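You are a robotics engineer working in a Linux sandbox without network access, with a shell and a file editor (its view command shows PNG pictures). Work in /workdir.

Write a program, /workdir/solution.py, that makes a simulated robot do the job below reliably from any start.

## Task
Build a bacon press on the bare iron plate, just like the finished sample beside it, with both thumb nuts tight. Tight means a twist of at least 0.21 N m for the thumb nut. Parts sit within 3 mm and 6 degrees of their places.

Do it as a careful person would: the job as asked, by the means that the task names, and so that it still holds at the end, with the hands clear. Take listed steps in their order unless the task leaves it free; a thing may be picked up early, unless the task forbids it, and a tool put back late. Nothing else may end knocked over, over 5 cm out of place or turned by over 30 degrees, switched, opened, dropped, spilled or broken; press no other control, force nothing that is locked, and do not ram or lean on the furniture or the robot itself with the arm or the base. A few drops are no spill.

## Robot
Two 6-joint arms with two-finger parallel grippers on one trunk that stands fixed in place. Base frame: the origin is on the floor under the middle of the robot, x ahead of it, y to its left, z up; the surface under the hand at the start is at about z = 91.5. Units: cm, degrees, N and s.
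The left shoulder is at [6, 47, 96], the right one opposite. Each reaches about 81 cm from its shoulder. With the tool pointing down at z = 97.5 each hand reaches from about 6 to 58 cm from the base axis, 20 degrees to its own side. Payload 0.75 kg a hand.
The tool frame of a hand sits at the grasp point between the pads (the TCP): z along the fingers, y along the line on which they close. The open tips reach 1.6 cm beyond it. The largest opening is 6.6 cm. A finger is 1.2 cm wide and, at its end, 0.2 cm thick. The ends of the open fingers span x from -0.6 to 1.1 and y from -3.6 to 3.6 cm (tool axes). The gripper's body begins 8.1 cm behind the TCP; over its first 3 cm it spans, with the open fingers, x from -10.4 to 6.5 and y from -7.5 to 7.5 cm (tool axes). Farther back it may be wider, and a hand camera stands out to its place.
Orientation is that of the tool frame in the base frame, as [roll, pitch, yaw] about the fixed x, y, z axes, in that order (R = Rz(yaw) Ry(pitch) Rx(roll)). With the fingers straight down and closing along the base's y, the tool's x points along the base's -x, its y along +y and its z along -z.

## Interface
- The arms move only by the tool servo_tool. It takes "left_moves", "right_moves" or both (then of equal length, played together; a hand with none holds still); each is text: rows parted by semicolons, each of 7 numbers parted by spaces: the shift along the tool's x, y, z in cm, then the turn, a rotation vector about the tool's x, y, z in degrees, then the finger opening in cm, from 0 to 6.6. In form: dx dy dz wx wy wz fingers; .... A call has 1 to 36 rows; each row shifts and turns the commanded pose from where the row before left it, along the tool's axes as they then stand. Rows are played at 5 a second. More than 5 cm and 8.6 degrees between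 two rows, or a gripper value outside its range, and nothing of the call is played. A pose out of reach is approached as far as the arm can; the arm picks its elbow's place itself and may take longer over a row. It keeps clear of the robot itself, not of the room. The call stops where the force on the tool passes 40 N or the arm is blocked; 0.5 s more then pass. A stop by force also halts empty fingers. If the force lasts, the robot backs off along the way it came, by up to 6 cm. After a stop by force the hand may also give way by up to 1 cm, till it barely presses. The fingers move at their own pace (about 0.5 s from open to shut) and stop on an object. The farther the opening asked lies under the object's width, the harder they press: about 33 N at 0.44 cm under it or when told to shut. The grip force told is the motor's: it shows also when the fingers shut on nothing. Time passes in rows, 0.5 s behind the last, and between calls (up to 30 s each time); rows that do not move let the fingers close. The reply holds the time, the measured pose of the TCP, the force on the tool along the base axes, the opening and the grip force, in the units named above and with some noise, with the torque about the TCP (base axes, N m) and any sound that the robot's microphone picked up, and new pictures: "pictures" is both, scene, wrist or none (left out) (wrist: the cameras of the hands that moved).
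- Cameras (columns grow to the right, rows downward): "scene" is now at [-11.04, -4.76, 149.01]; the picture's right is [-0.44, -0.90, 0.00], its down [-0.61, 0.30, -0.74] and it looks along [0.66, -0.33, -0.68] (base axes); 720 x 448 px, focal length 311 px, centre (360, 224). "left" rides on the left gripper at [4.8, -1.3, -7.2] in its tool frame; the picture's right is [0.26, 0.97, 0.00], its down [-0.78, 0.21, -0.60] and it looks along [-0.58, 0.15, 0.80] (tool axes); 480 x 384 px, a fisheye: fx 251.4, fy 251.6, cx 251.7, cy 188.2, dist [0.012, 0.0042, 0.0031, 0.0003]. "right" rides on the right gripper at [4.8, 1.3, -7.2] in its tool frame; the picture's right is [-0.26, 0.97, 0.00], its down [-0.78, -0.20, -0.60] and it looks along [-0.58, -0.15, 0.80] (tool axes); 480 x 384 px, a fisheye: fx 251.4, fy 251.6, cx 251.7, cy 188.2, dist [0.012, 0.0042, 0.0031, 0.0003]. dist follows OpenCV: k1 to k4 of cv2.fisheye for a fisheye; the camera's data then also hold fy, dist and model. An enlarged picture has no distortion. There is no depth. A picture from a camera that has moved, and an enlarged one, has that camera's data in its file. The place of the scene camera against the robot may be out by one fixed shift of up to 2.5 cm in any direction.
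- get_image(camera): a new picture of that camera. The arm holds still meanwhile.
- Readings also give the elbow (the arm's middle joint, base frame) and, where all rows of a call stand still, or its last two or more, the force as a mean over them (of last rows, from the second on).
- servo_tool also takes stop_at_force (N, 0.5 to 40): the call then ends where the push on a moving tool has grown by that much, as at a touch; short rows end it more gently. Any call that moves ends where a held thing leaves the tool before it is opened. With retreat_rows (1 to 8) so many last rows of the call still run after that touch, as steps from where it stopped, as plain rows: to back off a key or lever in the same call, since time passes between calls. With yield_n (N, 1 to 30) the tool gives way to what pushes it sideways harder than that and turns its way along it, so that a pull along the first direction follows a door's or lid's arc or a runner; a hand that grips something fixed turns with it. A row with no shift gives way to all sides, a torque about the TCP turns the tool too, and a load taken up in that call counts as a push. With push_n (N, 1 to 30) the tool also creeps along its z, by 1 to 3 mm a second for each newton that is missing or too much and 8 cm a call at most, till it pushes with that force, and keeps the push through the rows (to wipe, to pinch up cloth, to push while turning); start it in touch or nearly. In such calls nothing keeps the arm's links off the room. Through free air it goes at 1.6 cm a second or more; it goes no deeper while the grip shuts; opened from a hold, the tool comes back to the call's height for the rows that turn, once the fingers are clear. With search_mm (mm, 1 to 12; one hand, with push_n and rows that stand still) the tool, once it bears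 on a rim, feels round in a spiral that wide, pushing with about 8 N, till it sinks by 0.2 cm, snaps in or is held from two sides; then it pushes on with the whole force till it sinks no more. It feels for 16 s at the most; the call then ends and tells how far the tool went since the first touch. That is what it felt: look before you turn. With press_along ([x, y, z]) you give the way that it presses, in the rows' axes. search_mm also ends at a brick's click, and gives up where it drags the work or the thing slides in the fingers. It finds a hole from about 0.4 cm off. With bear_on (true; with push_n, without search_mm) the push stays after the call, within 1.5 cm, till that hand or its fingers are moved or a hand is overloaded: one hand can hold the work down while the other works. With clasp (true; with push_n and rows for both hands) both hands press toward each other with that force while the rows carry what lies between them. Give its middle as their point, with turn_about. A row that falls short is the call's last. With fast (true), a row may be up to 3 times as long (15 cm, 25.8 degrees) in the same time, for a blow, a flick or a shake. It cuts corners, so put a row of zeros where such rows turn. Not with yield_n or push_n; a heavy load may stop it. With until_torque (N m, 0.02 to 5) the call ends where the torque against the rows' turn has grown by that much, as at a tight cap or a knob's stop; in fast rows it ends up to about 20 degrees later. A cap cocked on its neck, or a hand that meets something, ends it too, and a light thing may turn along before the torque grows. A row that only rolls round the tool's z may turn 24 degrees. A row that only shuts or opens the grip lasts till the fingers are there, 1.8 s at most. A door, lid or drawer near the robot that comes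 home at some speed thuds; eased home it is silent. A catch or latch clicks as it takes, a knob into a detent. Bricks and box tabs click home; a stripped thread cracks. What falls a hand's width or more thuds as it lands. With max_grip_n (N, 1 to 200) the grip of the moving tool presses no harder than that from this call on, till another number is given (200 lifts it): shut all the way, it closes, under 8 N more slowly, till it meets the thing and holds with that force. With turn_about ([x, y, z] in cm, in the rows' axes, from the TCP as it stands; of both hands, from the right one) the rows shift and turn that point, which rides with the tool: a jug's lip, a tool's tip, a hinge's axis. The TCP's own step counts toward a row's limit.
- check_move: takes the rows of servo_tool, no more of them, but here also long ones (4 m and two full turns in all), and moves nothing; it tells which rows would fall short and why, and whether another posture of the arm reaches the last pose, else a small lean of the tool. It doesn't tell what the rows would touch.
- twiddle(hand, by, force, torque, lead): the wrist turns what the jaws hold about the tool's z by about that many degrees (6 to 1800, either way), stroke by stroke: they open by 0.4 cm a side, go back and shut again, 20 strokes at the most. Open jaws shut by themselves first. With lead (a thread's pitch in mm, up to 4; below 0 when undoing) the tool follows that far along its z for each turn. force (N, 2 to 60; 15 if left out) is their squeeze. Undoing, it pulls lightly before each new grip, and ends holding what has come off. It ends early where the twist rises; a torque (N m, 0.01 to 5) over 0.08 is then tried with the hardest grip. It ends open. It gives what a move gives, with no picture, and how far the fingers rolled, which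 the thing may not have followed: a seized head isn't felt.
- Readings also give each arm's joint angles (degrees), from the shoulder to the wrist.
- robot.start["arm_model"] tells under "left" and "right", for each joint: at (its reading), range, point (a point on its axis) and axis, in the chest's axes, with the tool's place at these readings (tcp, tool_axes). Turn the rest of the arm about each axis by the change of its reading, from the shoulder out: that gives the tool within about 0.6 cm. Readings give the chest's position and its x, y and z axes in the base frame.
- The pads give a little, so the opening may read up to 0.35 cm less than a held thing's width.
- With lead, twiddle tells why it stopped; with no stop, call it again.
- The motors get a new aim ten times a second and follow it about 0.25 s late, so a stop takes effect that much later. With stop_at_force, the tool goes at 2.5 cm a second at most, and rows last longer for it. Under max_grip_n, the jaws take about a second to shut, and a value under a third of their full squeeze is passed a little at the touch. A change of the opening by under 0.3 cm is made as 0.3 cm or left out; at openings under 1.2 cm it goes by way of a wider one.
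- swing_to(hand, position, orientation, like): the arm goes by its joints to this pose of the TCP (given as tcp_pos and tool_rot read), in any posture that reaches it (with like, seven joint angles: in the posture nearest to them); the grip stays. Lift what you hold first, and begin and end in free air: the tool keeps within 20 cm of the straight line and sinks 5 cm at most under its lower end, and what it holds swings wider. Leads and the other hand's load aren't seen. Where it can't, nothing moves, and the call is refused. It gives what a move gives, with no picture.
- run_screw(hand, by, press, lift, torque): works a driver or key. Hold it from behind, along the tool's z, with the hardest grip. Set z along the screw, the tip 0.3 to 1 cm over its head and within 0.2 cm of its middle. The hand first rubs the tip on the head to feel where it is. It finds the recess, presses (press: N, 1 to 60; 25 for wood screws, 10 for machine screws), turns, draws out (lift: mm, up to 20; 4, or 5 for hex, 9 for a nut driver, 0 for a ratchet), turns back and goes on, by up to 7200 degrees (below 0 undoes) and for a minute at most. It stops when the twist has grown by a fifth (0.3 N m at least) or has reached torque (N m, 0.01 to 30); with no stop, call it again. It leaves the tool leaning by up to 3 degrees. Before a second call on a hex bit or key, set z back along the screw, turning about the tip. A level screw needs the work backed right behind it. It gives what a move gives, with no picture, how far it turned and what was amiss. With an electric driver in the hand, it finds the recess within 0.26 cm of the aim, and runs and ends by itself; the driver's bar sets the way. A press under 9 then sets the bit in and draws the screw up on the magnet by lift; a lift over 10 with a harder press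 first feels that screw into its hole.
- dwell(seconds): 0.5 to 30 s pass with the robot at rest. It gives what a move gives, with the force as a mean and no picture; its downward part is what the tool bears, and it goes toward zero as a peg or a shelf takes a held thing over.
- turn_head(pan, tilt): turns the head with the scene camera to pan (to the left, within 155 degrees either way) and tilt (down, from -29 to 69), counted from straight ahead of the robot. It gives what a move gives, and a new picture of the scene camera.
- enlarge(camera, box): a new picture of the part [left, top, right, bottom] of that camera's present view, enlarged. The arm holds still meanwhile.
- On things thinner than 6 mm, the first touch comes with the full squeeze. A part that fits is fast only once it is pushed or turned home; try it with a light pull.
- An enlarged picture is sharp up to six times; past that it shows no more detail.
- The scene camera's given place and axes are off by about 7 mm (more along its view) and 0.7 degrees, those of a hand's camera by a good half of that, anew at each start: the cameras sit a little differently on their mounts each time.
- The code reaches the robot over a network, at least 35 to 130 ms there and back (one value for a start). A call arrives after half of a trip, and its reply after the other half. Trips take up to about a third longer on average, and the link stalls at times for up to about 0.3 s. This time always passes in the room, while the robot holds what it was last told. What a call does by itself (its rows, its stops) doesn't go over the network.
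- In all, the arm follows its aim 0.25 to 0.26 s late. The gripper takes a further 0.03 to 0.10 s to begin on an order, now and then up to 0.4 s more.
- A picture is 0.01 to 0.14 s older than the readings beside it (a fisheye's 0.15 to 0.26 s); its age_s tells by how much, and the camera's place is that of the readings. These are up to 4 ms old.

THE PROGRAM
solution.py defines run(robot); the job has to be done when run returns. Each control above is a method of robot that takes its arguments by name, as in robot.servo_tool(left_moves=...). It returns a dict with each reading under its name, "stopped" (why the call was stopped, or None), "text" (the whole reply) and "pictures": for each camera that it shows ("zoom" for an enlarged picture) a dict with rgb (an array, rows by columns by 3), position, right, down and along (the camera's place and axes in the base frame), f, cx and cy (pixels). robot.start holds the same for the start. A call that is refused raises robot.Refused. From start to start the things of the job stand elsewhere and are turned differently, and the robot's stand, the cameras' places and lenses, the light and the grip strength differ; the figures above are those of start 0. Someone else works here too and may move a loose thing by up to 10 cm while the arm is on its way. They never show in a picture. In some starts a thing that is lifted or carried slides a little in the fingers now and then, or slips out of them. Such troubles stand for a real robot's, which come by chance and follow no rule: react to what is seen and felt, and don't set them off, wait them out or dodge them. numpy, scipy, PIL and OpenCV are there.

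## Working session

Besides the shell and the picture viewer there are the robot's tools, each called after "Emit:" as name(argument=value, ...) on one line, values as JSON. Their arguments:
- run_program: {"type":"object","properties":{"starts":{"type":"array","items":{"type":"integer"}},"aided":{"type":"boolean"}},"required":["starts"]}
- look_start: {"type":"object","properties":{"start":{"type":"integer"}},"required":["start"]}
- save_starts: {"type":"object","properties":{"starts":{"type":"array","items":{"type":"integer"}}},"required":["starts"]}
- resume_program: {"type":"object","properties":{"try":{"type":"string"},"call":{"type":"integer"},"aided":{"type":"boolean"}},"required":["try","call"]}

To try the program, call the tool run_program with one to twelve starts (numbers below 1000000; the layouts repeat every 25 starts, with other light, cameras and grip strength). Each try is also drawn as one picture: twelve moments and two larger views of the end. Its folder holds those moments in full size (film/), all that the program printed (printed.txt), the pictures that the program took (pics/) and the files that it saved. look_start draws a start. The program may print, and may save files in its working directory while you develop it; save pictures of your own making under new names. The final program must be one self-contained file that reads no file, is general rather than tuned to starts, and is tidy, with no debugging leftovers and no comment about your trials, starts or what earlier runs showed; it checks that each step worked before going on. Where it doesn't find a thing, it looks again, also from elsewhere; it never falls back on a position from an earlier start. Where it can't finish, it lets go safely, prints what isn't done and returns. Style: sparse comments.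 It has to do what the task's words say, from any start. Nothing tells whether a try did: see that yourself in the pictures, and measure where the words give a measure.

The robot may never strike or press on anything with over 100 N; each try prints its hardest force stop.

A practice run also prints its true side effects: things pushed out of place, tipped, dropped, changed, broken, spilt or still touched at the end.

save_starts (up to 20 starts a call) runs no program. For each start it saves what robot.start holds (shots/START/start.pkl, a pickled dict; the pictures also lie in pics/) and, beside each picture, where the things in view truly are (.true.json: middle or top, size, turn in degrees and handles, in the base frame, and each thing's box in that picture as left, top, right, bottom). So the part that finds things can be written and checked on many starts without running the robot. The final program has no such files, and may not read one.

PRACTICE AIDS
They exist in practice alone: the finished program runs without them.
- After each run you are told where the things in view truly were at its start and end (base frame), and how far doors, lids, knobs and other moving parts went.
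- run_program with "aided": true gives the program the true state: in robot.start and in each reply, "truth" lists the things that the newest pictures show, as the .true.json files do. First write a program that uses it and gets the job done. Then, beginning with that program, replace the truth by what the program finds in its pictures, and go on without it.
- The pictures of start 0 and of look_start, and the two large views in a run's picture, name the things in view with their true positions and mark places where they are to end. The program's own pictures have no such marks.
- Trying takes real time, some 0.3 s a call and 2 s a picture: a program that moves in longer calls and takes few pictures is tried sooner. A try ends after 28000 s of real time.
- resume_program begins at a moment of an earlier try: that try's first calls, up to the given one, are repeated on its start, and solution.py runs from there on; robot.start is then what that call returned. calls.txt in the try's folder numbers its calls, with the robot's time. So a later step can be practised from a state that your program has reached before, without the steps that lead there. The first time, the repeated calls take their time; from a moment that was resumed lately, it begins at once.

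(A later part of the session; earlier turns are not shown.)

```bash
cd /workdir && cat src/g_plan.py src/h_build.py
```

```text
# ---------------------------------------------------------------- planning

# Height of the finger tips over a part's underside, and how far up the pads its middle lies.
HOLDS = {'weight': (0.25, 0.45), 'shield': (0.2, 0.4), 'grip': (0.45, 0.6), 'spacer': (1.2, 0.8),
         'ferrule': (0.4, 0.6), 'nut': (0.5, 0.5), 'plate': (1.2, 0.8)}
LEANS = np.array([0, 15, -15, 30, 45]) * DEG
TILTS = {'weight': 5 * DEG, 'shield': 6 * DEG, 'grip': 15 * DEG}
HOVER, CRUISE = STUD_TOP + 1.3, 17.0
STATION = 33.0, 47.5  # distances from the shoulder at which a stud can be worked on from straight above

Grasp = namedtuple('Grasp', 'cost arm yaw lean tilt')


def cheapest(options):
    return min((option for option in options if option), key=lambda option: option[0], default=None)


def holding(kind, W, yaw, lean, tilt=0.0):
    """The tool's pose when it holds a part that stands at W."""
    tip, depth = HOLDS[kind]
    R, pad = facing(yaw, lean, tilt), 0.1 if kind == 'nut' and not lean else 0.35
    rise = tip + depth * np.cos(lean) + 0.55 * abs(np.sin(lean)) + 0.45 * SHAPES[kind].width * abs(np.sin(tilt))
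    return pose(W[:3, 3] + UP * rise - R @ [pad, 0, FINGER_TIP - depth], R)


def backed(T, kind):
    return T @ pose((0, 0, -9 if kind == 'plate' else -SHAPES[kind].height - 2.2))


def opening_for(kind):
    return 4.0 if kind == 'plate' else min(6.6, SHAPES[kind].width + 1.6)


def line(A, B, count):
    return [A @ step(between(A, B) * t) for t in np.linspace(0, 1, count)]


class Planner(Watcher):
    """Chooses grasps, free places and the plate's way, by reach and by clearance."""

    def room(self, poses, opening, load=None, apart=()):
        """The least gap between things and the hand, or a load given as points in the tool frame."""
        fingers = [finger(s, opening, z) for s in (-1, 1) for z in np.linspace(FINGER_TIP, -6, 8)]
        cloud = np.vstack([GRIPPER_BODY] + fingers + ([] if load is None else [load]))
        X = np.array([apply(T, cloud) for T in poses])
        bulk = np.broadcast_to(0.6 * (np.arange(len(cloud)) < len(GRIPPER_BODY)), X.shape[:2])
        low = X[..., 2] < TABLE + 15
        gaps = [thing.distance(X[low]) - bulk[low] for thing in self.standing(*apart)]
        return min(np.min(gaps, initial=3.0), X[bulk > 0][:, 2].min() - TABLE - 0.6)

    def descent(self, arm, T):
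        return [arm.locate(q=q) for q in arm.pace(arm.joints_for(arm.raised(T, CRUISE)), arm.joints_for(T), 2.0)]

    def room_to_hold(self, arm, thing, W, yaw, lean, tilt):
        """The clearance for taking a thing at W or leaving it there; negative if that cannot be done."""
        T = holding(thing.kind, W, yaw, lean, tilt)
        back = backed(T, thing.kind)
        if not (arm.reaches(T, 5) and arm.reaches(back, 5)):
            return -1.0
        apart = () if thing is self.plate else (thing,)
        gap = self.room(line(T, back, 5) + self.descent(arm, back), opening_for(thing.kind), apart=apart)
        if gap > 0 and apart:
            load = apply(inv(T) @ flat(W[:2, 3], yaw), thing.shape.foot)
            gap = min(gap, self.room(self.descent(arm, T), thing.shape.width, load, apart))
        return gap

    def grasp(self, arm, thing, W, lean, tilt=0.0, clearance=None):
        """The grasp at this lean with much clearance and little roll, or None."""
        outward, options = arm.outward(W[:2, 3]), []
        turns = np.arange(-150, 151, 15) * DEG
        if not thing.shape.round and thing is not self.plate:
            turns = wrap(yaw_of(W) - outward + np.array([0, np.pi]))
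        for turn in sorted(turns, key=abs):
            angles = outward + turn, lean, -np.sign(turn) * tilt
            gap = (clearance or self.room_to_hold)(arm, thing, W, *angles)
            if gap > 0.25:
                options.append(Grasp(2 * max(0, 1.5 - gap) + 0.3 * abs(turn) + 5 * abs(lean) + 4 * bool(tilt), arm, *angles))
            if gap > 1.5:
                break
        return cheapest(options)

    def on_stud(self, x, height):
        return self.plate.locate() @ pose((x, 0, height))

    def room_to_mount(self, arm, part, W, yaw, lean, tilt):
        heights = np.linspace(max(W[2, 3], TABLE + 3.4), TABLE + HOVER, 5)
        poses = [holding(part.kind, flat(W[:2, 3], z=z), yaw, lean, tilt) for z in heights]
        reached = all(arm.reaches(T, 1) for T in poses)
        return self.room(poses, opening_for(part.kind), apart=[part] + self.mounted) if reached else -1.0

    def plan_mount(self, part, x, seat):
        """(cost, part, grasp, yaw on the stud) if the right arm can take the part and mount it in one go."""
        plans = []
        for lean in LEANS[:1 if part.kind == 'nut' else 3]:
            take = self.grasp(self.right, part, part.locate(), lean)
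            leave = take and self.grasp(self.right, part, self.on_stud(x, seat), lean, clearance=self.room_to_mount)
            plans.append(leave and (take.cost + leave.cost, part, take, leave.yaw))
        return cheapest(plans)

    def spots(self, part, lane):
        """Free places on the table as (cost, pose); the cheap ones are in easy reach of the right arm."""
        grid, spots = lattice(WORK_LOW, WORK_HIGH - [9, 0], 2.0), []
        far = self.right.radius(grid)
        away = np.linalg.norm(grid - part.xy, axis=1)
        cost = 0.5 * np.maximum(far - 49, 0) + np.maximum(36 - far, 0) + 0.08 * away
        cost += 0.2 * np.clip(grid[:, 1] + 32, 0, 20) * bool(lane)
        origins = np.c_[grid, np.full(len(grid), TABLE)][:, None]
        for yaw in [0] if part.shape.round else np.arange(0, 180, 22.5) * DEG:
            X = origins + part.shape.foot @ about_z(yaw).T
            gaps = [thing.distance(X) - 1.5 * (thing.shape.width > 9) for thing in self.standing(part)]
            gaps += [self.plate.shape.blocks[0].distance(apply(inv(P), X)) - 2 for P in lane]
            gap = np.min(gaps, axis=(0, 2))
            free = (gap > 1.8) & (away > 3) & self.overview.on_table(X - [2, 0, 0]).all(1)
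            free &= self.overview.at(self.overview.bare, X).mean(1) > 0.8
            spots += [(cost[i] + 1.5 * max(0, 4.5 - gap[i]), flat(grid[i], yaw)) for i in np.nonzero(free)[0]]
        return sorted(spots, key=lambda spot: spot[0])

    def later_cost(self, part, W):
        """What it will cost the right arm to fetch the part from W."""
        for k, lean in enumerate(LEANS):
            grasp = self.grasp(self.right, part, W, lean)
            if grasp:
                return grasp.cost + 3 * (k > (0 if part.kind == 'nut' else 2))
        return 20.0

    def plan_spot(self, arm, part, lean, spots):
        """(cost, pose, yaw) of the best of the spots at which the arm can leave the part, or None."""
        best, tried = None, 0
        for cost, W in spots:
            if best and (cost + 5 * abs(lean) + 1 > best[0] or tried > 25):
                break
            leave = arm.radius(W[:2, 3]) < 58 + 22 * abs(lean) and self.grasp(arm, part, W, lean)
            if leave:
                best, tried = cheapest([best, (cost + leave.cost + self.later_cost(part, W), W, leave.yaw)]), tried + 1
        return best

    def plan_relay(self, part, lane=()):
        """(cost, grasp, spot, yaw there) for moving a part to a better place, or None."""
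        spots, plans, W = self.spots(part, lane), [], part.locate()
        for arm in self.arms:
            for lean in LEANS:
                take = self.grasp(arm, part, W, lean) or self.grasp(arm, part, W, lean, TILTS.get(part.kind, 0.0))
                best = cheapest(plans)
                if take and spots and not (best and best[0] < take.cost + spots[0][0] + 5 * abs(lean) + 1):
                    leave = self.plan_spot(arm, part, lean, spots)
                    plans.append(leave and (take.cost + leave[0], take, *leave[1:]))
        return cheapest(plans)

    def in_station(self, P, spare=0.0):
        far = self.right.radius(apply(P, [[-STUD_X, 0, 0], [STUD_X, 0, 0]]))
        return STATION[0] + spare < far.min() and far.max() < STATION[1] - spare

    def sweep(self, x, shift):
        """Poses that the plate may take when it is pulled by a stud, keeping its bearing or trailing behind."""
        P, stud, poses = self.plate.locate(), self.on_stud(x, 0)[:3, 3], []
        slant = wrap(heading(P[:3, 3] - stud) - heading(-shift))
        for t in np.linspace(0, 1, int(np.linalg.norm(shift) / 3) + 2)[1:]:
            turn = 2 * np.arctan(np.tan(slant / 2) * np.exp(-t * np.linalg.norm(shift) / 12)) - slant
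            poses += [pose(stud + t * shift, about_z(a)) @ pose(-stud) @ P for a in (0, turn)]
        return poses

    def lanes(self, studs):
        """Ways to pull the plate into the station, as (stud, shift, swept poses, parts in the way), the best first."""
        others, slab, lanes = self.standing(self.plate, *self.mounted), self.plate.shape.blocks[0], []
        feet = np.vstack([apply(thing.locate(), thing.shape.foot) for thing in others])
        owners = np.repeat(np.arange(len(others)), [len(thing.shape.foot) for thing in others])
        grid = lattice(WORK_LOW, WORK_HIGH, 1.5)
        for goal in grid[np.abs(self.right.radius(grid) - np.mean(STATION)) < 6]:
            for x in studs:
                shift = np.r_[goal - self.on_stud(x, 0)[:2, 3], 0]
                poses = self.sweep(x, shift)
                rim = np.array([apply(P, self.plate.shape.foot) - [1.5, 0, 0] for P in poses[-2:]])
                if not all(self.in_station(P, 1.0) for P in poses[-2:]) or not self.overview.on_table(rim).all():
                    continue
                gaps = np.array([slab.distance(apply(inv(P), feet)) for P in poses])
                before = slab.distance(apply(inv(self.plate.locate()), feet))
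                close = (gaps.min(0) < np.minimum(2.0, before - 0.3)) | (gaps[-2:].min(0) < np.minimum(3.0, before - 0.3))
                blocking = [others[i] for i in np.unique(owners[close])]
                if all(thing.kind != 'sample' for thing in blocking):
                    cost = np.linalg.norm(shift) + 7 * len(blocking) + 0.5 * max(0, poses[-1][1, 3] + 24)
                    lanes.append((cost, x, shift, poses, blocking))
        return [lane[1:] for lane in sorted(lanes, key=lambda lane: lane[0])]

    def plan_pull(self, W, grasps, shift):
        """(cost, grasp, shift) for as much of the shift as one hold on the stud at W allows, or None."""
        shifts, plans = np.linspace(0, min(1, 18 / np.linalg.norm(shift)), 6)[1:, None] * shift, []
        for grasp in grasps:
            T = holding('plate', W, grasp.yaw, grasp.lean)
            done = np.cumprod([grasp.arm.reaches(P, 3) and grasp.arm.reaches(backed(P, 'plate'))
                               and self.room([P], 4.0, apart=[self.plate] + self.mounted) > 0.8
                               for P in (shifted(T, d) for d in shifts)]).sum()
            plans.append(done > 1 and (grasp.cost + 2 * (grasp.arm is self.left) - 2 * done, grasp, shifts[done - 1]))
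        return cheapest(plans)


# ---------------------------------------------------------------- building

TIGHT = 0.3  # N m, with a margin over the 0.21 that is asked for
IN_HAND = np.array([0.08, 0.08, 0.1, 1 * DEG, 1 * DEG, 1 * DEG])
SLIPPED = np.array([0.05, 0.05, 0.2, 2 * DEG, 2 * DEG, 0.5 * DEG])


class Builder(Planner):
    def __init__(self, robot):
        super().__init__(robot)
        self.tight = []

    def travel(self, arm, goal):
        stops = [arm.q] + [arm.joints_for(T) for T in (arm.raised(arm.locate(), CRUISE), arm.raised(goal, CRUISE), goal)]
        stride = 2.5 if arm.held and arm.held.kind == 'weight' else 4.0
        path = [arm.q] + [q for a, b in zip(stops, stops[1:]) for q in arm.pace(a, b, stride)]
        arm.follow(path[1:-1] + [path[-1] + (path[-2:][0] - path[-1]) * share for share in (0.4, 0.12, 0)])

    def go_home(self):
        for arm in self.arms:
            if np.linalg.norm((arm.locate() - arm.home)[:3, 3]) > 7:
                self.travel(arm, arm.home)

    def calibrate(self, arm):
        """Measures the hand camera against the fingers, and the joints against the things on the table."""
        bars = [thing for thing in self.standing() if not thing.shape.round and thing.kind != 'sample']
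        nearest, seen, arm.opening = min(bars, key=lambda thing: arm.radius(thing.xy)), 0, 3.0
        for thing, turn, lean in ((nearest, 0, 0), (self.plate, 0, 15), (nearest, 65, 0), (nearest, -65, 0)):
            yaw = arm.outward(thing.xy) + turn * DEG
            self.travel(arm, arm.raised(pose((*thing.xy - 13 * unit(yaw), TABLE), facing(yaw, lean * DEG)), CRUISE))
            arm.calibrated = arm.calibrated or self.look_at_fingers(arm)
            seen += bool(self.look_around(arm))
        arm.calibrated = arm.calibrated and seen > 1
        if not arm.calibrated:
            raise Setback('the %s hand camera shows too little' % arm.side)

    def ready(self, arm):
        """Whether a plan for the arm can go ahead; a first use is spent on calibration."""
        return arm.calibrated or self.calibrate(arm)

    def require(self, arm, thing):
        """Looks at a thing, once more with wider doubt if need be, and gives it up as moved if it is not there."""
        if self.look(arm, thing):
            return
        self.belief.loosen(thing, on_top(0.5, 3))
        self.belief.loosen(arm.offsets, np.full(6, 0.3 * DEG))
        if not self.look(arm, thing):
            thing.known = thing is self.plate
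            raise Setback('the %s is not where it was' % thing.kind)

    def close_on(self, thing, place, grasp):
        """Brings the fingers round a thing, whose grasped spot is place(), and shuts them."""
        _, arm, yaw, lean, tilt = grasp

        def aim():
            along = yaw + wrap(yaw_of(place()) - yaw, np.pi)
            return holding(thing.kind, place(), yaw if thing.shape.round or thing is self.plate else along, lean, tilt)

        arm.opening = opening_for(thing.kind)
        self.travel(arm, backed(aim(), thing.kind))
        for _ in range(3):
            self.require(arm, thing)
            off = between(arm.locate(), backed(aim(), thing.kind))
            if np.linalg.norm(off[:2]) < 0.6 and np.linalg.norm(off[3:]) < 3 * DEG:
                break
            arm.slide(backed(aim(), thing.kind))
        arm.slide(aim() @ pose((0, 0, -0.9)))
        self.look(arm, thing)
        slack = 0.5 if thing is self.plate else 0.2
        if arm.settle(aim(), (0, 0, 1), 0.7 * slack, slack)[2] > 2 * slack:
            raise Setback('the fingers do not get down to the %s' % thing.kind)
        arm.grip(0.0)
        if abs(arm.width + 0.1 - (0.6 if thing is self.plate else thing.shape.width)) > 0.4:
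            raise Setback('the fingers missed the %s' % thing.kind)

    def take(self, part, grasp):
        self.close_on(part, part.locate, grasp)
        arm, T = grasp.arm, grasp.arm.locate()
        held = inv(T) @ flat(part.xy, heading(np.cross(T[:3, 1], UP))) @ pose(R=rot([grasp.tilt, 0, 0]))
        held[1, 3] = 0
        part.put(held, IN_HAND * (4 if grasp.tilt else 1), arm)
        arm.held, arm.lean = part, grasp.lean
        self.load_changed(arm, part)
        arm.slide(arm.raised(T, T[2, 3] - TABLE + 3.0), 1.0)
        self.check_held(arm)

    def load_changed(self, arm, part):
        if part.kind == 'weight':
            self.belief.loosen(arm.offsets, np.array([0, 0.4, 0.4, 0.2, 0.4, 0]) * DEG)

    def check_held(self, arm):
        for sigma in (SLIPPED, 4 * SLIPPED):
            self.belief.loosen(arm.held, sigma)
            if arm.width > arm.held.shape.width - 0.5 and self.look(arm, arm.held):
                return
        raise Setback('the %s has slipped' % arm.held.kind)

    def setting(self, part, W, yaw):
        """The tool's pose that puts the held part at W, with the hand turned near yaw."""
        tool = inv(self.belief.value[part])
        turn = wrap(yaw - heading(-(W @ tool)[:3, 0]))
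        return W @ pose(R=about_z(turn if part.shape.round else np.pi * np.round(turn / np.pi))) @ tool

    def let_go(self, arm, T, sigma, carrier=None):
        part, arm.held = arm.held, None
        part.put(T, sigma, carrier)
        arm.grip(opening_for(part.kind))
        self.load_changed(arm, part)

    def put_down(self, arm, W, yaw):
        part = arm.held
        self.travel(arm, arm.raised(self.setting(part, W, yaw), 4.5))
        self.look(arm, part)
        arm.slide(self.setting(part, shifted(W, 0.5 * UP), yaw), 1.0)
        arm.slide(self.setting(part, shifted(W, -0.15 * UP), yaw), 0.3, learn=False)
        self.let_go(arm, flat(part.xy, yaw_of(part.locate())), on_top(0.3, 3))
        arm.slide(backed(arm.locate(), part.kind))
        self.require(arm, part)

    def relay(self, part, lane=()):
        plan = self.plan_relay(part, lane)
        if plan and self.ready(plan[1].arm):
            _, grasp, W, yaw = plan
            self.take(part, grasp)
            self.put_down(grasp.arm, W, yaw)
        return bool(plan)

    def pull(self, x, grasp, shift):
        self.close_on(self.plate, lambda: self.on_stud(x, self.stack_height()), grasp)
        arm, T = grasp.arm, grasp.arm.locate()
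        arm.slide(shifted(T, shift), 0.8, learn=False)
        self.plate.put(shifted(self.plate.locate(), (arm.locate() - T)[:3, 3] * [1, 1, 0]), on_top(1, 15))
        arm.grip(opening_for('plate'))
        arm.slide(backed(arm.locate(), 'plate'))

    def fetch_plate(self):
        """One step toward having the plate where the right hand can work on it: clear its way, or pull it."""
        studs = {x: self.on_stud(x, self.stack_height()) for x in (-STUD_X, STUD_X)}
        grasps = {x: [grasp for arm in self.arms for lean in LEANS for grasp in [self.grasp(arm, self.plate, W, lean)] if grasp]
                  for x, W in studs.items()}
        stuck = set()
        for x, shift, lane, blocking in self.lanes([x for x in studs if grasps[x]]):
            for part in [] if stuck.issuperset(blocking) else sorted(blocking, key=lambda part: self.right.radius(part.xy)):
                if part not in stuck and self.relay(part, lane):
                    return
                stuck.add(part)
            plan = not blocking and self.plan_pull(studs[x], grasps[x], shift)
            if plan:
                return self.ready(plan[1].arm) and self.pull(x, *plan[1:])
        raise Setback('there is no way to bring the plate within reach')

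    def thread(self, part, x, yaw):
        """Brings the held part's holes over the tips of the studs."""
        arm = self.right

        def aim(height):
            return self.setting(part, self.on_stud(x, height), yaw)
        tips = STUD_TOP - 0.7 * (part.kind == 'shield')
        for attempt in range(4):
            aside = arm.raised(aim(HOVER) @ pose((0, -5 if not part.shape.round else -3, 0)), 0)
            arm.slide(aside) if attempt else self.travel(arm, aside)
            self.check_held(arm)
            self.require(arm, self.plate)
            arm.slide(aim(HOVER))
            self.look(arm, self.plate)
            point = self.belief.value[part][:3, 3]
            arm.slide(aim(tips + 0.8), 0.5)
            arm.settle(aim(tips + 0.4), point, 0.05)
            arm.slide(aim(tips - 0.7), 0.25, learn=False)
            if part.locate()[2, 3] < TABLE + tips - 0.35:
                return aim
            arm.slide(aim(HOVER))
        raise Setback('the %s does not go on the stud' % part.kind)

    def mount(self, part, x, seat, yaw):
        arm = self.right
        aim = self.thread(part, x, yaw)
        if part.kind == 'nut':
            arm.held = None
            part.put(pose((x, 0, STUD_TOP - 0.75)), IN_HAND, self.plate)
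            self.mounted.append(part)
            return self.run_down(part)
        arm.slide(aim(seat + 0.1), 0.6, learn=False)
        self.let_go(arm, pose((x, 0, seat)), IN_HAND, self.plate)
        self.mounted.append(part)
        arm.slide(shifted(arm.locate(), 3 * UP))
        self.look(arm, part)
        arm.slide(shifted(arm.locate(), UP * (TABLE + HOVER + 1.6 - arm.locate()[2, 3])))

    def run_down(self, nut):
        raise Hopeless('todo')

    def recover(self):
        """Frees the hands after a setback, keeping hold of what they still carry."""
        for arm in self.arms:
            if arm.held and arm.width < arm.held.shape.width - 0.5:
                arm.held.known, arm.held.carrier, arm.held = False, None, None
            if not arm.held and not arm.opening:
                arm.grip(min(6.6, arm.width + 1.6))
            if arm.locate()[2, 3] < TABLE + HOVER + 2:
                arm.slide(arm.raised(arm.locate(), HOVER + 3), learn=False)

    def set_aside(self, arm):
        plan = self.plan_spot(arm, arm.held, arm.lean, self.spots(arm.held, ()))
        if not plan:
            raise Hopeless('there is no place for the %s' % arm.held.kind)
        self.put_down(arm, *plan[1:])

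    def advance(self):
        for arm in self.arms:
            if arm.held:
                return self.set_aside(arm)
        if not self.plate.known:
            raise Setback('the plate is not to be seen')
        if not self.right.calibrated:
            return self.calibrate(self.right)
        if not self.in_station(self.plate.locate()):
            return self.fetch_plate()
        kind, x, seat = STEPS[len(self.mounted)]
        parts = [thing for thing in self.standing(*self.mounted) if thing.kind == kind]
        plan = cheapest(self.plan_mount(part, x, seat) for part in parts)
        if plan:
            _, part, grasp, yaw = plan
            self.take(part, grasp)
            return self.mount(part, x, seat, yaw)
        if not any(self.relay(part) for part in parts):
            raise Setback('no %s can be reached' % kind)

    def work(self):
        setbacks, troubled = 0, False
        for _ in range(70):
            try:
                if troubled:
                    self.recover()
                troubled = False
                self.go_home()
                if len(self.tight) == 2:
                    return
                self.survey()
                self.advance()
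            except Setback as setback:
                print('Setback: %s.' % setback)
                setbacks, troubled = setbacks + 1, True
                if setbacks > 5:
                    break
        raise Hopeless('too many setbacks')
```

```bash
cd /workdir && cat harness.py dev.py ed.py mt.py t3.py; ls runs runs/014_start0 | head -120
```

```text
# development wrapper: logs, overlays, truth comparisons, checkpoints
import dev, pickle, time, os, traceback, copy
from dev import *
class S: n=0; clock=0; truth={}; out=None; last=None; depth=0; t0=time.time(); B=None; pics=True; dir='.'
def say(*a):
    print('%4d %5.1f'%(S.n,S.clock),' '*S.depth+' '.join(str(x) for x in a),file=S.out,flush=True)
def enc(r):
    r=dict(r); r['pictures']={c:{**p,'rgb':cv2.imencode('.png',p['rgb'])[1]} for c,p in r.get('pictures',{}).items()}; return r
def dec(r):
    r=dict(r); r['pictures']={c:{**p,'rgb':cv2.imdecode(p['rgb'],1)} for c,p in r.get('pictures',{}).items()}; return r
def load(d):
    f=open(d+'/log.pk','rb'); L=[]
    while True:
        try: L.append(pickle.load(f))
        except EOFError: return L
def note(r):
    S.clock=r.get('clock',S.clock); S.last=r
    if r.get('truth'): S.truth=r['truth']
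class Log:
    def __init__(s,robot):
        s.r=robot; s.start=robot.start; s.Refused=robot.Refused; s.f=open('log.pk','wb'); pickle.dump((S.n,'start',{},enc(robot.start)),s.f); note(robot.start)
    def __getattr__(s,n):
        def f(**k):
            r=getattr(s.r,n)(**k); S.n+=1; pickle.dump((S.n,n,k,enc(r)),s.f); s.f.flush(); note(r)
            if r.get('stopped'): say('STOPPED',r['stopped'])
            for key in r:
                if 'sound' in key or 'heard' in key: say('SOUND',key,r[key])
            return r
        return f
class Replay:
    class Refused(Exception): pass
    def __init__(s,d):
        s.L={x[0]:x for x in load(d)}; s.start=dec(s.L[min(s.L)][3])
    def __getattr__(s,n):
        def f(**k):
            S.n+=1
            if S.n not in s.L or s.L[S.n][1]!=n: raise SystemExit('replay diverged at %d: %s'%(S.n,n))
            r=dec(s.L[S.n][3]); note(r); return r
        return f
def err(thing):
    T=thing.locate(); c=[t for t in S.truth if (thing.kind in t['name'] if thing.kind!='weight' else 'weight' in t['name'])]
    if not c: return ''
    t=min(c,key=lambda t:np.linalg.norm(np.array(t['centre'][:2])-T[:2,3]))
    m=apply(T,[0,0,t['size'][2]/2])
    return 'true %s err %s%s tilt %s/%.1f'%(np.array(t['centre']),m-t['centre'],'' if thing.shape.round else ' yaw %.1f'%(wrap(yaw_of(T)-t['yaw']*DEG,np.pi)/DEG),t['tilt'],np.arccos(min(1,T[2,2]))/DEG)
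def short(x):
    if isinstance(x,Arm): return x.side
    if isinstance(x,Thing): return x.kind+(str(x.xy.round(1)) if x.known else '?')
    if isinstance(x,np.ndarray) and x.shape==(4,4): return 'T%s'%x[:3,3].round(2)
    if isinstance(x,(list,tuple)): return '('+','.join(short(y) for y in x[:7])+')'
    if isinstance(x,(float,np.floating)): return '%.2f'%x
    if callable(x): return 'f'
    return str(x)
def trace(cls,name,ret=False):
    f=getattr(cls,name)
    def g(self,*a,**k):
        if not ret: say(name,*[short(x) for x in a])
        S.depth+=1; t=time.process_time()
        try: r=f(self,*a,**k)
        finally: S.depth-=1
        if ret: say(name,short(a[0]) if a else '','->',short(r),'%.1fs'%(time.process_time()-t))
        return r
    setattr(cls,name,g)
for n in 'calibrate take put_down fetch_plate thread mount run_down let_go recover tighten scout pull'.split():
    if hasattr(Builder,n): trace(Builder,n)
for n in 'plan_mount plan_relay'.split(): trace(Builder,n,True)
_init=Sighting.__init__
def init(self,*a,**k): _init(self,*a,**k); S.sighting=self
Sighting.__init__=init
_sight=Watcher.sight
def sight(self,arm,view,thing,*a,**k):
    _,T,cov=self.expect(arm,thing); r=_sight(self,arm,view,thing,*a,**k); s=S.sighting; d=between(T,s.T); _,T2,_=self.expect(arm,thing); e=between(T,T2)
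    if s.score>0 or not a: say('see',thing.kind,'OK' if r else 'FAIL','%.2f %.2f'%(s.score,s.seen),'sd',np.sqrt(np.diag(cov)[:3]),'d',e[:3],(e[3:]/DEG).round(1),err(thing))
    if S.pics and s.score>0: cv2.imwrite(S.dir+'/s%04d_%s.jpg'%(S.n,thing.kind),draw(view,[s])[...,::-1])
    return r
Watcher.sight=sight
_fing=Watcher.look_at_fingers
def fing(self,arm):
    r=_fing(self,arm); d=between(arm.told_mount,self.belief.value[arm.mount]); say('fingers %.2f'%S.sighting.score,arm.told_mount[:3,:3]@d[:3],d[3:]/DEG); return r
Watcher.look_at_fingers=fing
_search=Watcher.search
def search(self,view,things,*a,**k):
    t=time.process_time(); r=_search(self,view,things,*a,**k)
    say('survey %.1fs real %d'%(time.process_time()-t,time.time()-S.t0),' '.join(short(t) for t in things))
    say('  offsets',*[self.belief.value[a.offsets]/DEG for a in self.arms],'scene',between(self.told_head,self.belief.value['scene'])[:3],'plate',err(self.plate) if self.plate.known else '')
    im=np.clip(view.rgb,0,255).astype(np.uint8); im[~view.unclaimed]=im[~view.unclaimed]*[.7,1,.7]
    if S.pics: cv2.imwrite(S.dir+'/o%04d.jpg'%S.n,im[...,::-1])
    return r
Watcher.search=search
_follow=Arm.follow
def follow(self,path,*a,**k):
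    try: return _follow(self,path,*a,**k)
    finally:
        T=self.locate(); say('go',self.side[0],len(path),T[:3,3],'miss',(T-self.locate(q=path[-1]))[:3,3],((self.q-path[-1])/DEG).round(1),'F',np.array(S.last.get(self.side+'_force',0)).round(0),'w',self.width)
Arm.follow=follow
_grip=Arm.grip
def grip(self,o,*a,**k):
    p=self.locate()[:3,3]; r=_grip(self,o,*a,**k); say('grip',o,'w',self.width,S.last.get(self.side+'_grasp_force'),'moved',self.locate()[:3,3]-p); return r
Arm.grip=grip
_print=print
dev.print=lambda *a: (say('PRINT',*a),_print(*a))
def checkpoint(B):
    keep=B.robot,B.overview
    B.robot=B.right.robot=B.left.robot=B.overview=None
    pickle.dump((S.n,B),open(S.dir+'/ck%04d.pk'%S.n,'wb'))
    B.robot,B.overview=keep; B.right.robot=B.left.robot=B.robot
def restore(f,robot):
    S.n,B=pickle.load(open(f,'rb')); B.robot=B.right.robot=B.left.robot=robot; return B
_survey=Watcher.survey
def survey(self): checkpoint(self); return _survey(self)
Watcher.survey=survey
def main(robot,ck=None,body=None):
    S.out=open('dev.txt','w')
    if ck: S.n=int(ck[-7:-3])
    robot=Log(robot); B=restore(ck,robot) if ck else Builder(robot)
    try: body(B) if body else B.work()
    except Exception:
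        say(traceback.format_exc()); print(traceback.format_exc()[-160:])
    say('end real %d'%(time.time()-S.t0))
def offline(d,ck=None,body=None):
    S.out=sys.stdout; S.dir='/workdir/pics/off'; os.makedirs(S.dir,exist_ok=True); robot=Replay(d)
    B=restore(d+'/ck%04d.pk'%ck,robot) if ck else Builder(robot); S.B=B
    body(B) if body else B.work()
import pickle,glob,sys,time
def build():
    return ''.join(open(f).read() for f in sorted(glob.glob('/workdir/src/*.py')))
for _f in sorted(glob.glob('/workdir/src/*.py')): exec(compile(open(_f).read(),_f,'exec'))
np.set_printoptions(precision=2,suppress=True,linewidth=220)
def draw(view,sightings,scale=1):
    im=cv2.resize(np.clip(view.rgb,0,255).astype(np.uint8),None,fx=scale,fy=scale,interpolation=cv2.INTER_CUBIC)
    for s in sightings:
        if hasattr(s,'points'):
            for u,w in zip(*s.points): cv2.circle(im,tuple(np.round((u+.5)*scale*8-4).astype(int)),7,(0,255,0) if w>0.25 else (255,0,0),-1,cv2.LINE_AA,3)
    return im
def sheet(ims,cols,name='/workdir/pics/m.png'):
    h=max(i.shape[0] for i in ims); w=max(i.shape[1] for i in ims)
    ims=[cv2.copyMakeBorder(i,0,h-i.shape[0],0,w-i.shape[1],0) for i in ims]
    while len(ims)%cols: ims.append(np.zeros((h,w,3),np.uint8))
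    cv2.imwrite(name,np.vstack([np.hstack(ims[i:i+cols]) for i in range(0,len(ims),cols)])[...,::-1])
def sub(f,a,b):
    f='/workdir/src/'+f; s=open(f).read(); assert s.count(a)==1,(f,a,s.count(a)); open(f,'w').write(s.replace(a,b))
def cut(f,a,b,new):
    f='/workdir/src/'+f; s=open(f).read(); i=s.index(a); j=s.index(b,i+1) if b else len(s); open(f,'w').write(s[:i]+new+s[j:])
import sys,cv2,numpy as np,glob
# usage: mt.py out cols scale files...
out,cols,sc=sys.argv[1],int(sys.argv[2]),float(sys.argv[3]); ims=[]
for f in sys.argv[4:]:
    im=cv2.imread(f); im=cv2.resize(im,None,fx=sc,fy=sc,interpolation=cv2.INTER_AREA if sc<1 else cv2.INTER_CUBIC)
    cv2.putText(im,f.split('/')[-1][:-4],(3,13),0,0.45,(0,0,255),1); ims.append(im)
h=max(i.shape[0] for i in ims); w=max(i.shape[1] for i in ims)
ims=[cv2.copyMakeBorder(i,0,h-i.shape[0],0,w-i.shape[1],0) for i in ims]
while len(ims)%cols: ims.append(np.zeros((h,w,3),np.uint8))
cv2.imwrite(out,np.vstack([np.hstack(ims[i:i+cols]) for i in range(0,len(ims),cols)]))
# offline planner test on true layouts
from harness import *
import json
S.out=sys.stdout
class Fake:
    def __init__(s,k): s.start=pickle.load(open(f'shots/{k}/start.pkl','rb'))
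    def turn_head(s,**k): return s.start
class OV:
    bare=None
    def on_table(s,X): return (X[...,0]>s.edge)&(X[...,1]>-70)&(X[...,1]<32)
    def at(s,im,X): return np.ones(X.shape[:-1])
def world(k):
    B=Builder(Fake(k)); tr=json.load(open(f'shots/{k}/pics/000_scene.true.json'))['things']; B.overview=OV()
    B.overview.edge=27 if min(t['centre'][0] for t in tr)<36.2 else 32
    for t in tr:
        kind='sample' if 'sample' in t['name'] else t['name'].split()[-1]
        next(x for x in B.things if x.kind==kind and not x.known).put(flat(t['centre'],t['yaw']*DEG),on_top(1,1))
    return B
if __name__=='__main__':
  for k in map(int,sys.argv[1:] or range(25)):
    B=world(k); acts=[]; t0=time.time(); S.out=open('/dev/null','w')
    for a in B.arms: a.calibrated=True
    def take(part,g): g.arm.held=part; acts.append('%s:%s%d%s'%(g.arm.side[0],part.kind[:2],round(g.lean/DEG),'t'*bool(g.tilt)))
    def put_down(arm,W,yaw): arm.held.put(flat(W[:2,3],yaw),on_top(1,1)); arm.held=None; acts[-1]+='>%d,%d'%tuple(W[:2,3])
    def mount(part,x,seat,yaw): B.right.held=None; part.put(pose((x,0,seat)),IN_HAND,B.plate); B.mounted.append(part); acts[-1]+='!'
    def pull(x,g,shift): arm,lean=g.arm,g.lean; B.plate.put(shifted(B.plate.locate(),shift),on_top(1,1)); acts.append('%s:PULL%d>%d,%d'%(arm.side[0],round(lean/DEG),*B.plate.xy))
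    B.take,B.put_down,B.mount,B.pull=take,put_down,mount,pull
    try:
        while len(B.mounted)<9 and len(acts)<25: B.advance()
    except Setback as e: acts.append('SETBACK %s'%e)
    print(k,len(acts),'%.0fs'%(time.time()-t0),' '.join(acts),flush=True)
runs:
002_start1
004_start0
005_start0
006_start0
007_start0
008_start0
009_start0
010_start0
011_start0
011_start25
012_start0
012_start1
012_start10
012_start11
012_start2
012_start3
012_start4
012_start5
012_start6
012_start7
012_start8
012_start9
013_start0
013_start15
014_start0
014_start15
014_start21

runs/014_start0:
calls.txt
ck0002.pk
ck0016.pk
ck0036.pk
ck0056.pk
ck0070.pk
ck0084.pk
ck0107.pk
ck0130.pk
ck0148.pk
ck0160.pk
ck0178.pk
ck0190.pk
ck0218.pk
ck0244.pk
ck0273.pk
ck0304.pk
ck0332.pk
ck0364.pk
ck0382.pk
ck0394.pk
ck0411.pk
ck0423.pk
ck0440.pk
ck0452.pk
dev.txt
film
film.png
log.pk
o0006.jpg
o0020.jpg
o0040.jpg
o0060.jpg
o0074.jpg
o0088.jpg
o0111.jpg
o0134.jpg
o0152.jpg
o0164.jpg
o0182.jpg
o0194.jpg
o0222.jpg
o0248.jpg
o0277.jpg
o0308.jpg
o0336.jpg
o0368.jpg
o0386.jpg
o0398.jpg
o0415.jpg
o0427.jpg
o0444.jpg
o0456.jpg
pics
printed.txt
s0009_ferrule.jpg
s0009_grip.jpg
s0009_nut.jpg
s0009_plate.jpg
s0009_spacer.jpg
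s0011_ferrule.jpg
s0011_grip.jpg
s0011_nut.jpg
s0011_plate.jpg
s0011_shield.jpg
s0011_spacer.jpg
s0013_ferrule.jpg
s0013_grip.jpg
s0013_plate.jpg
s0013_spacer.jpg
s0015_ferrule.jpg
s0015_grip.jpg
s0015_nut.jpg
s0015_spacer.jpg
s0022_spacer.jpg
s0024_spacer.jpg
s0028_spacer.jpg
s0030_spacer.jpg
s0035_spacer.jpg
s0042_grip.jpg
s0044_grip.jpg
s0048_grip.jpg
s0050_grip.jpg
s0055_grip.jpg
s0062_plate.jpg
s0064_plate.jpg
s0077_shield.jpg
s0077_weight.jpg
s0079_nut.jpg
s0079_plate.jpg
```

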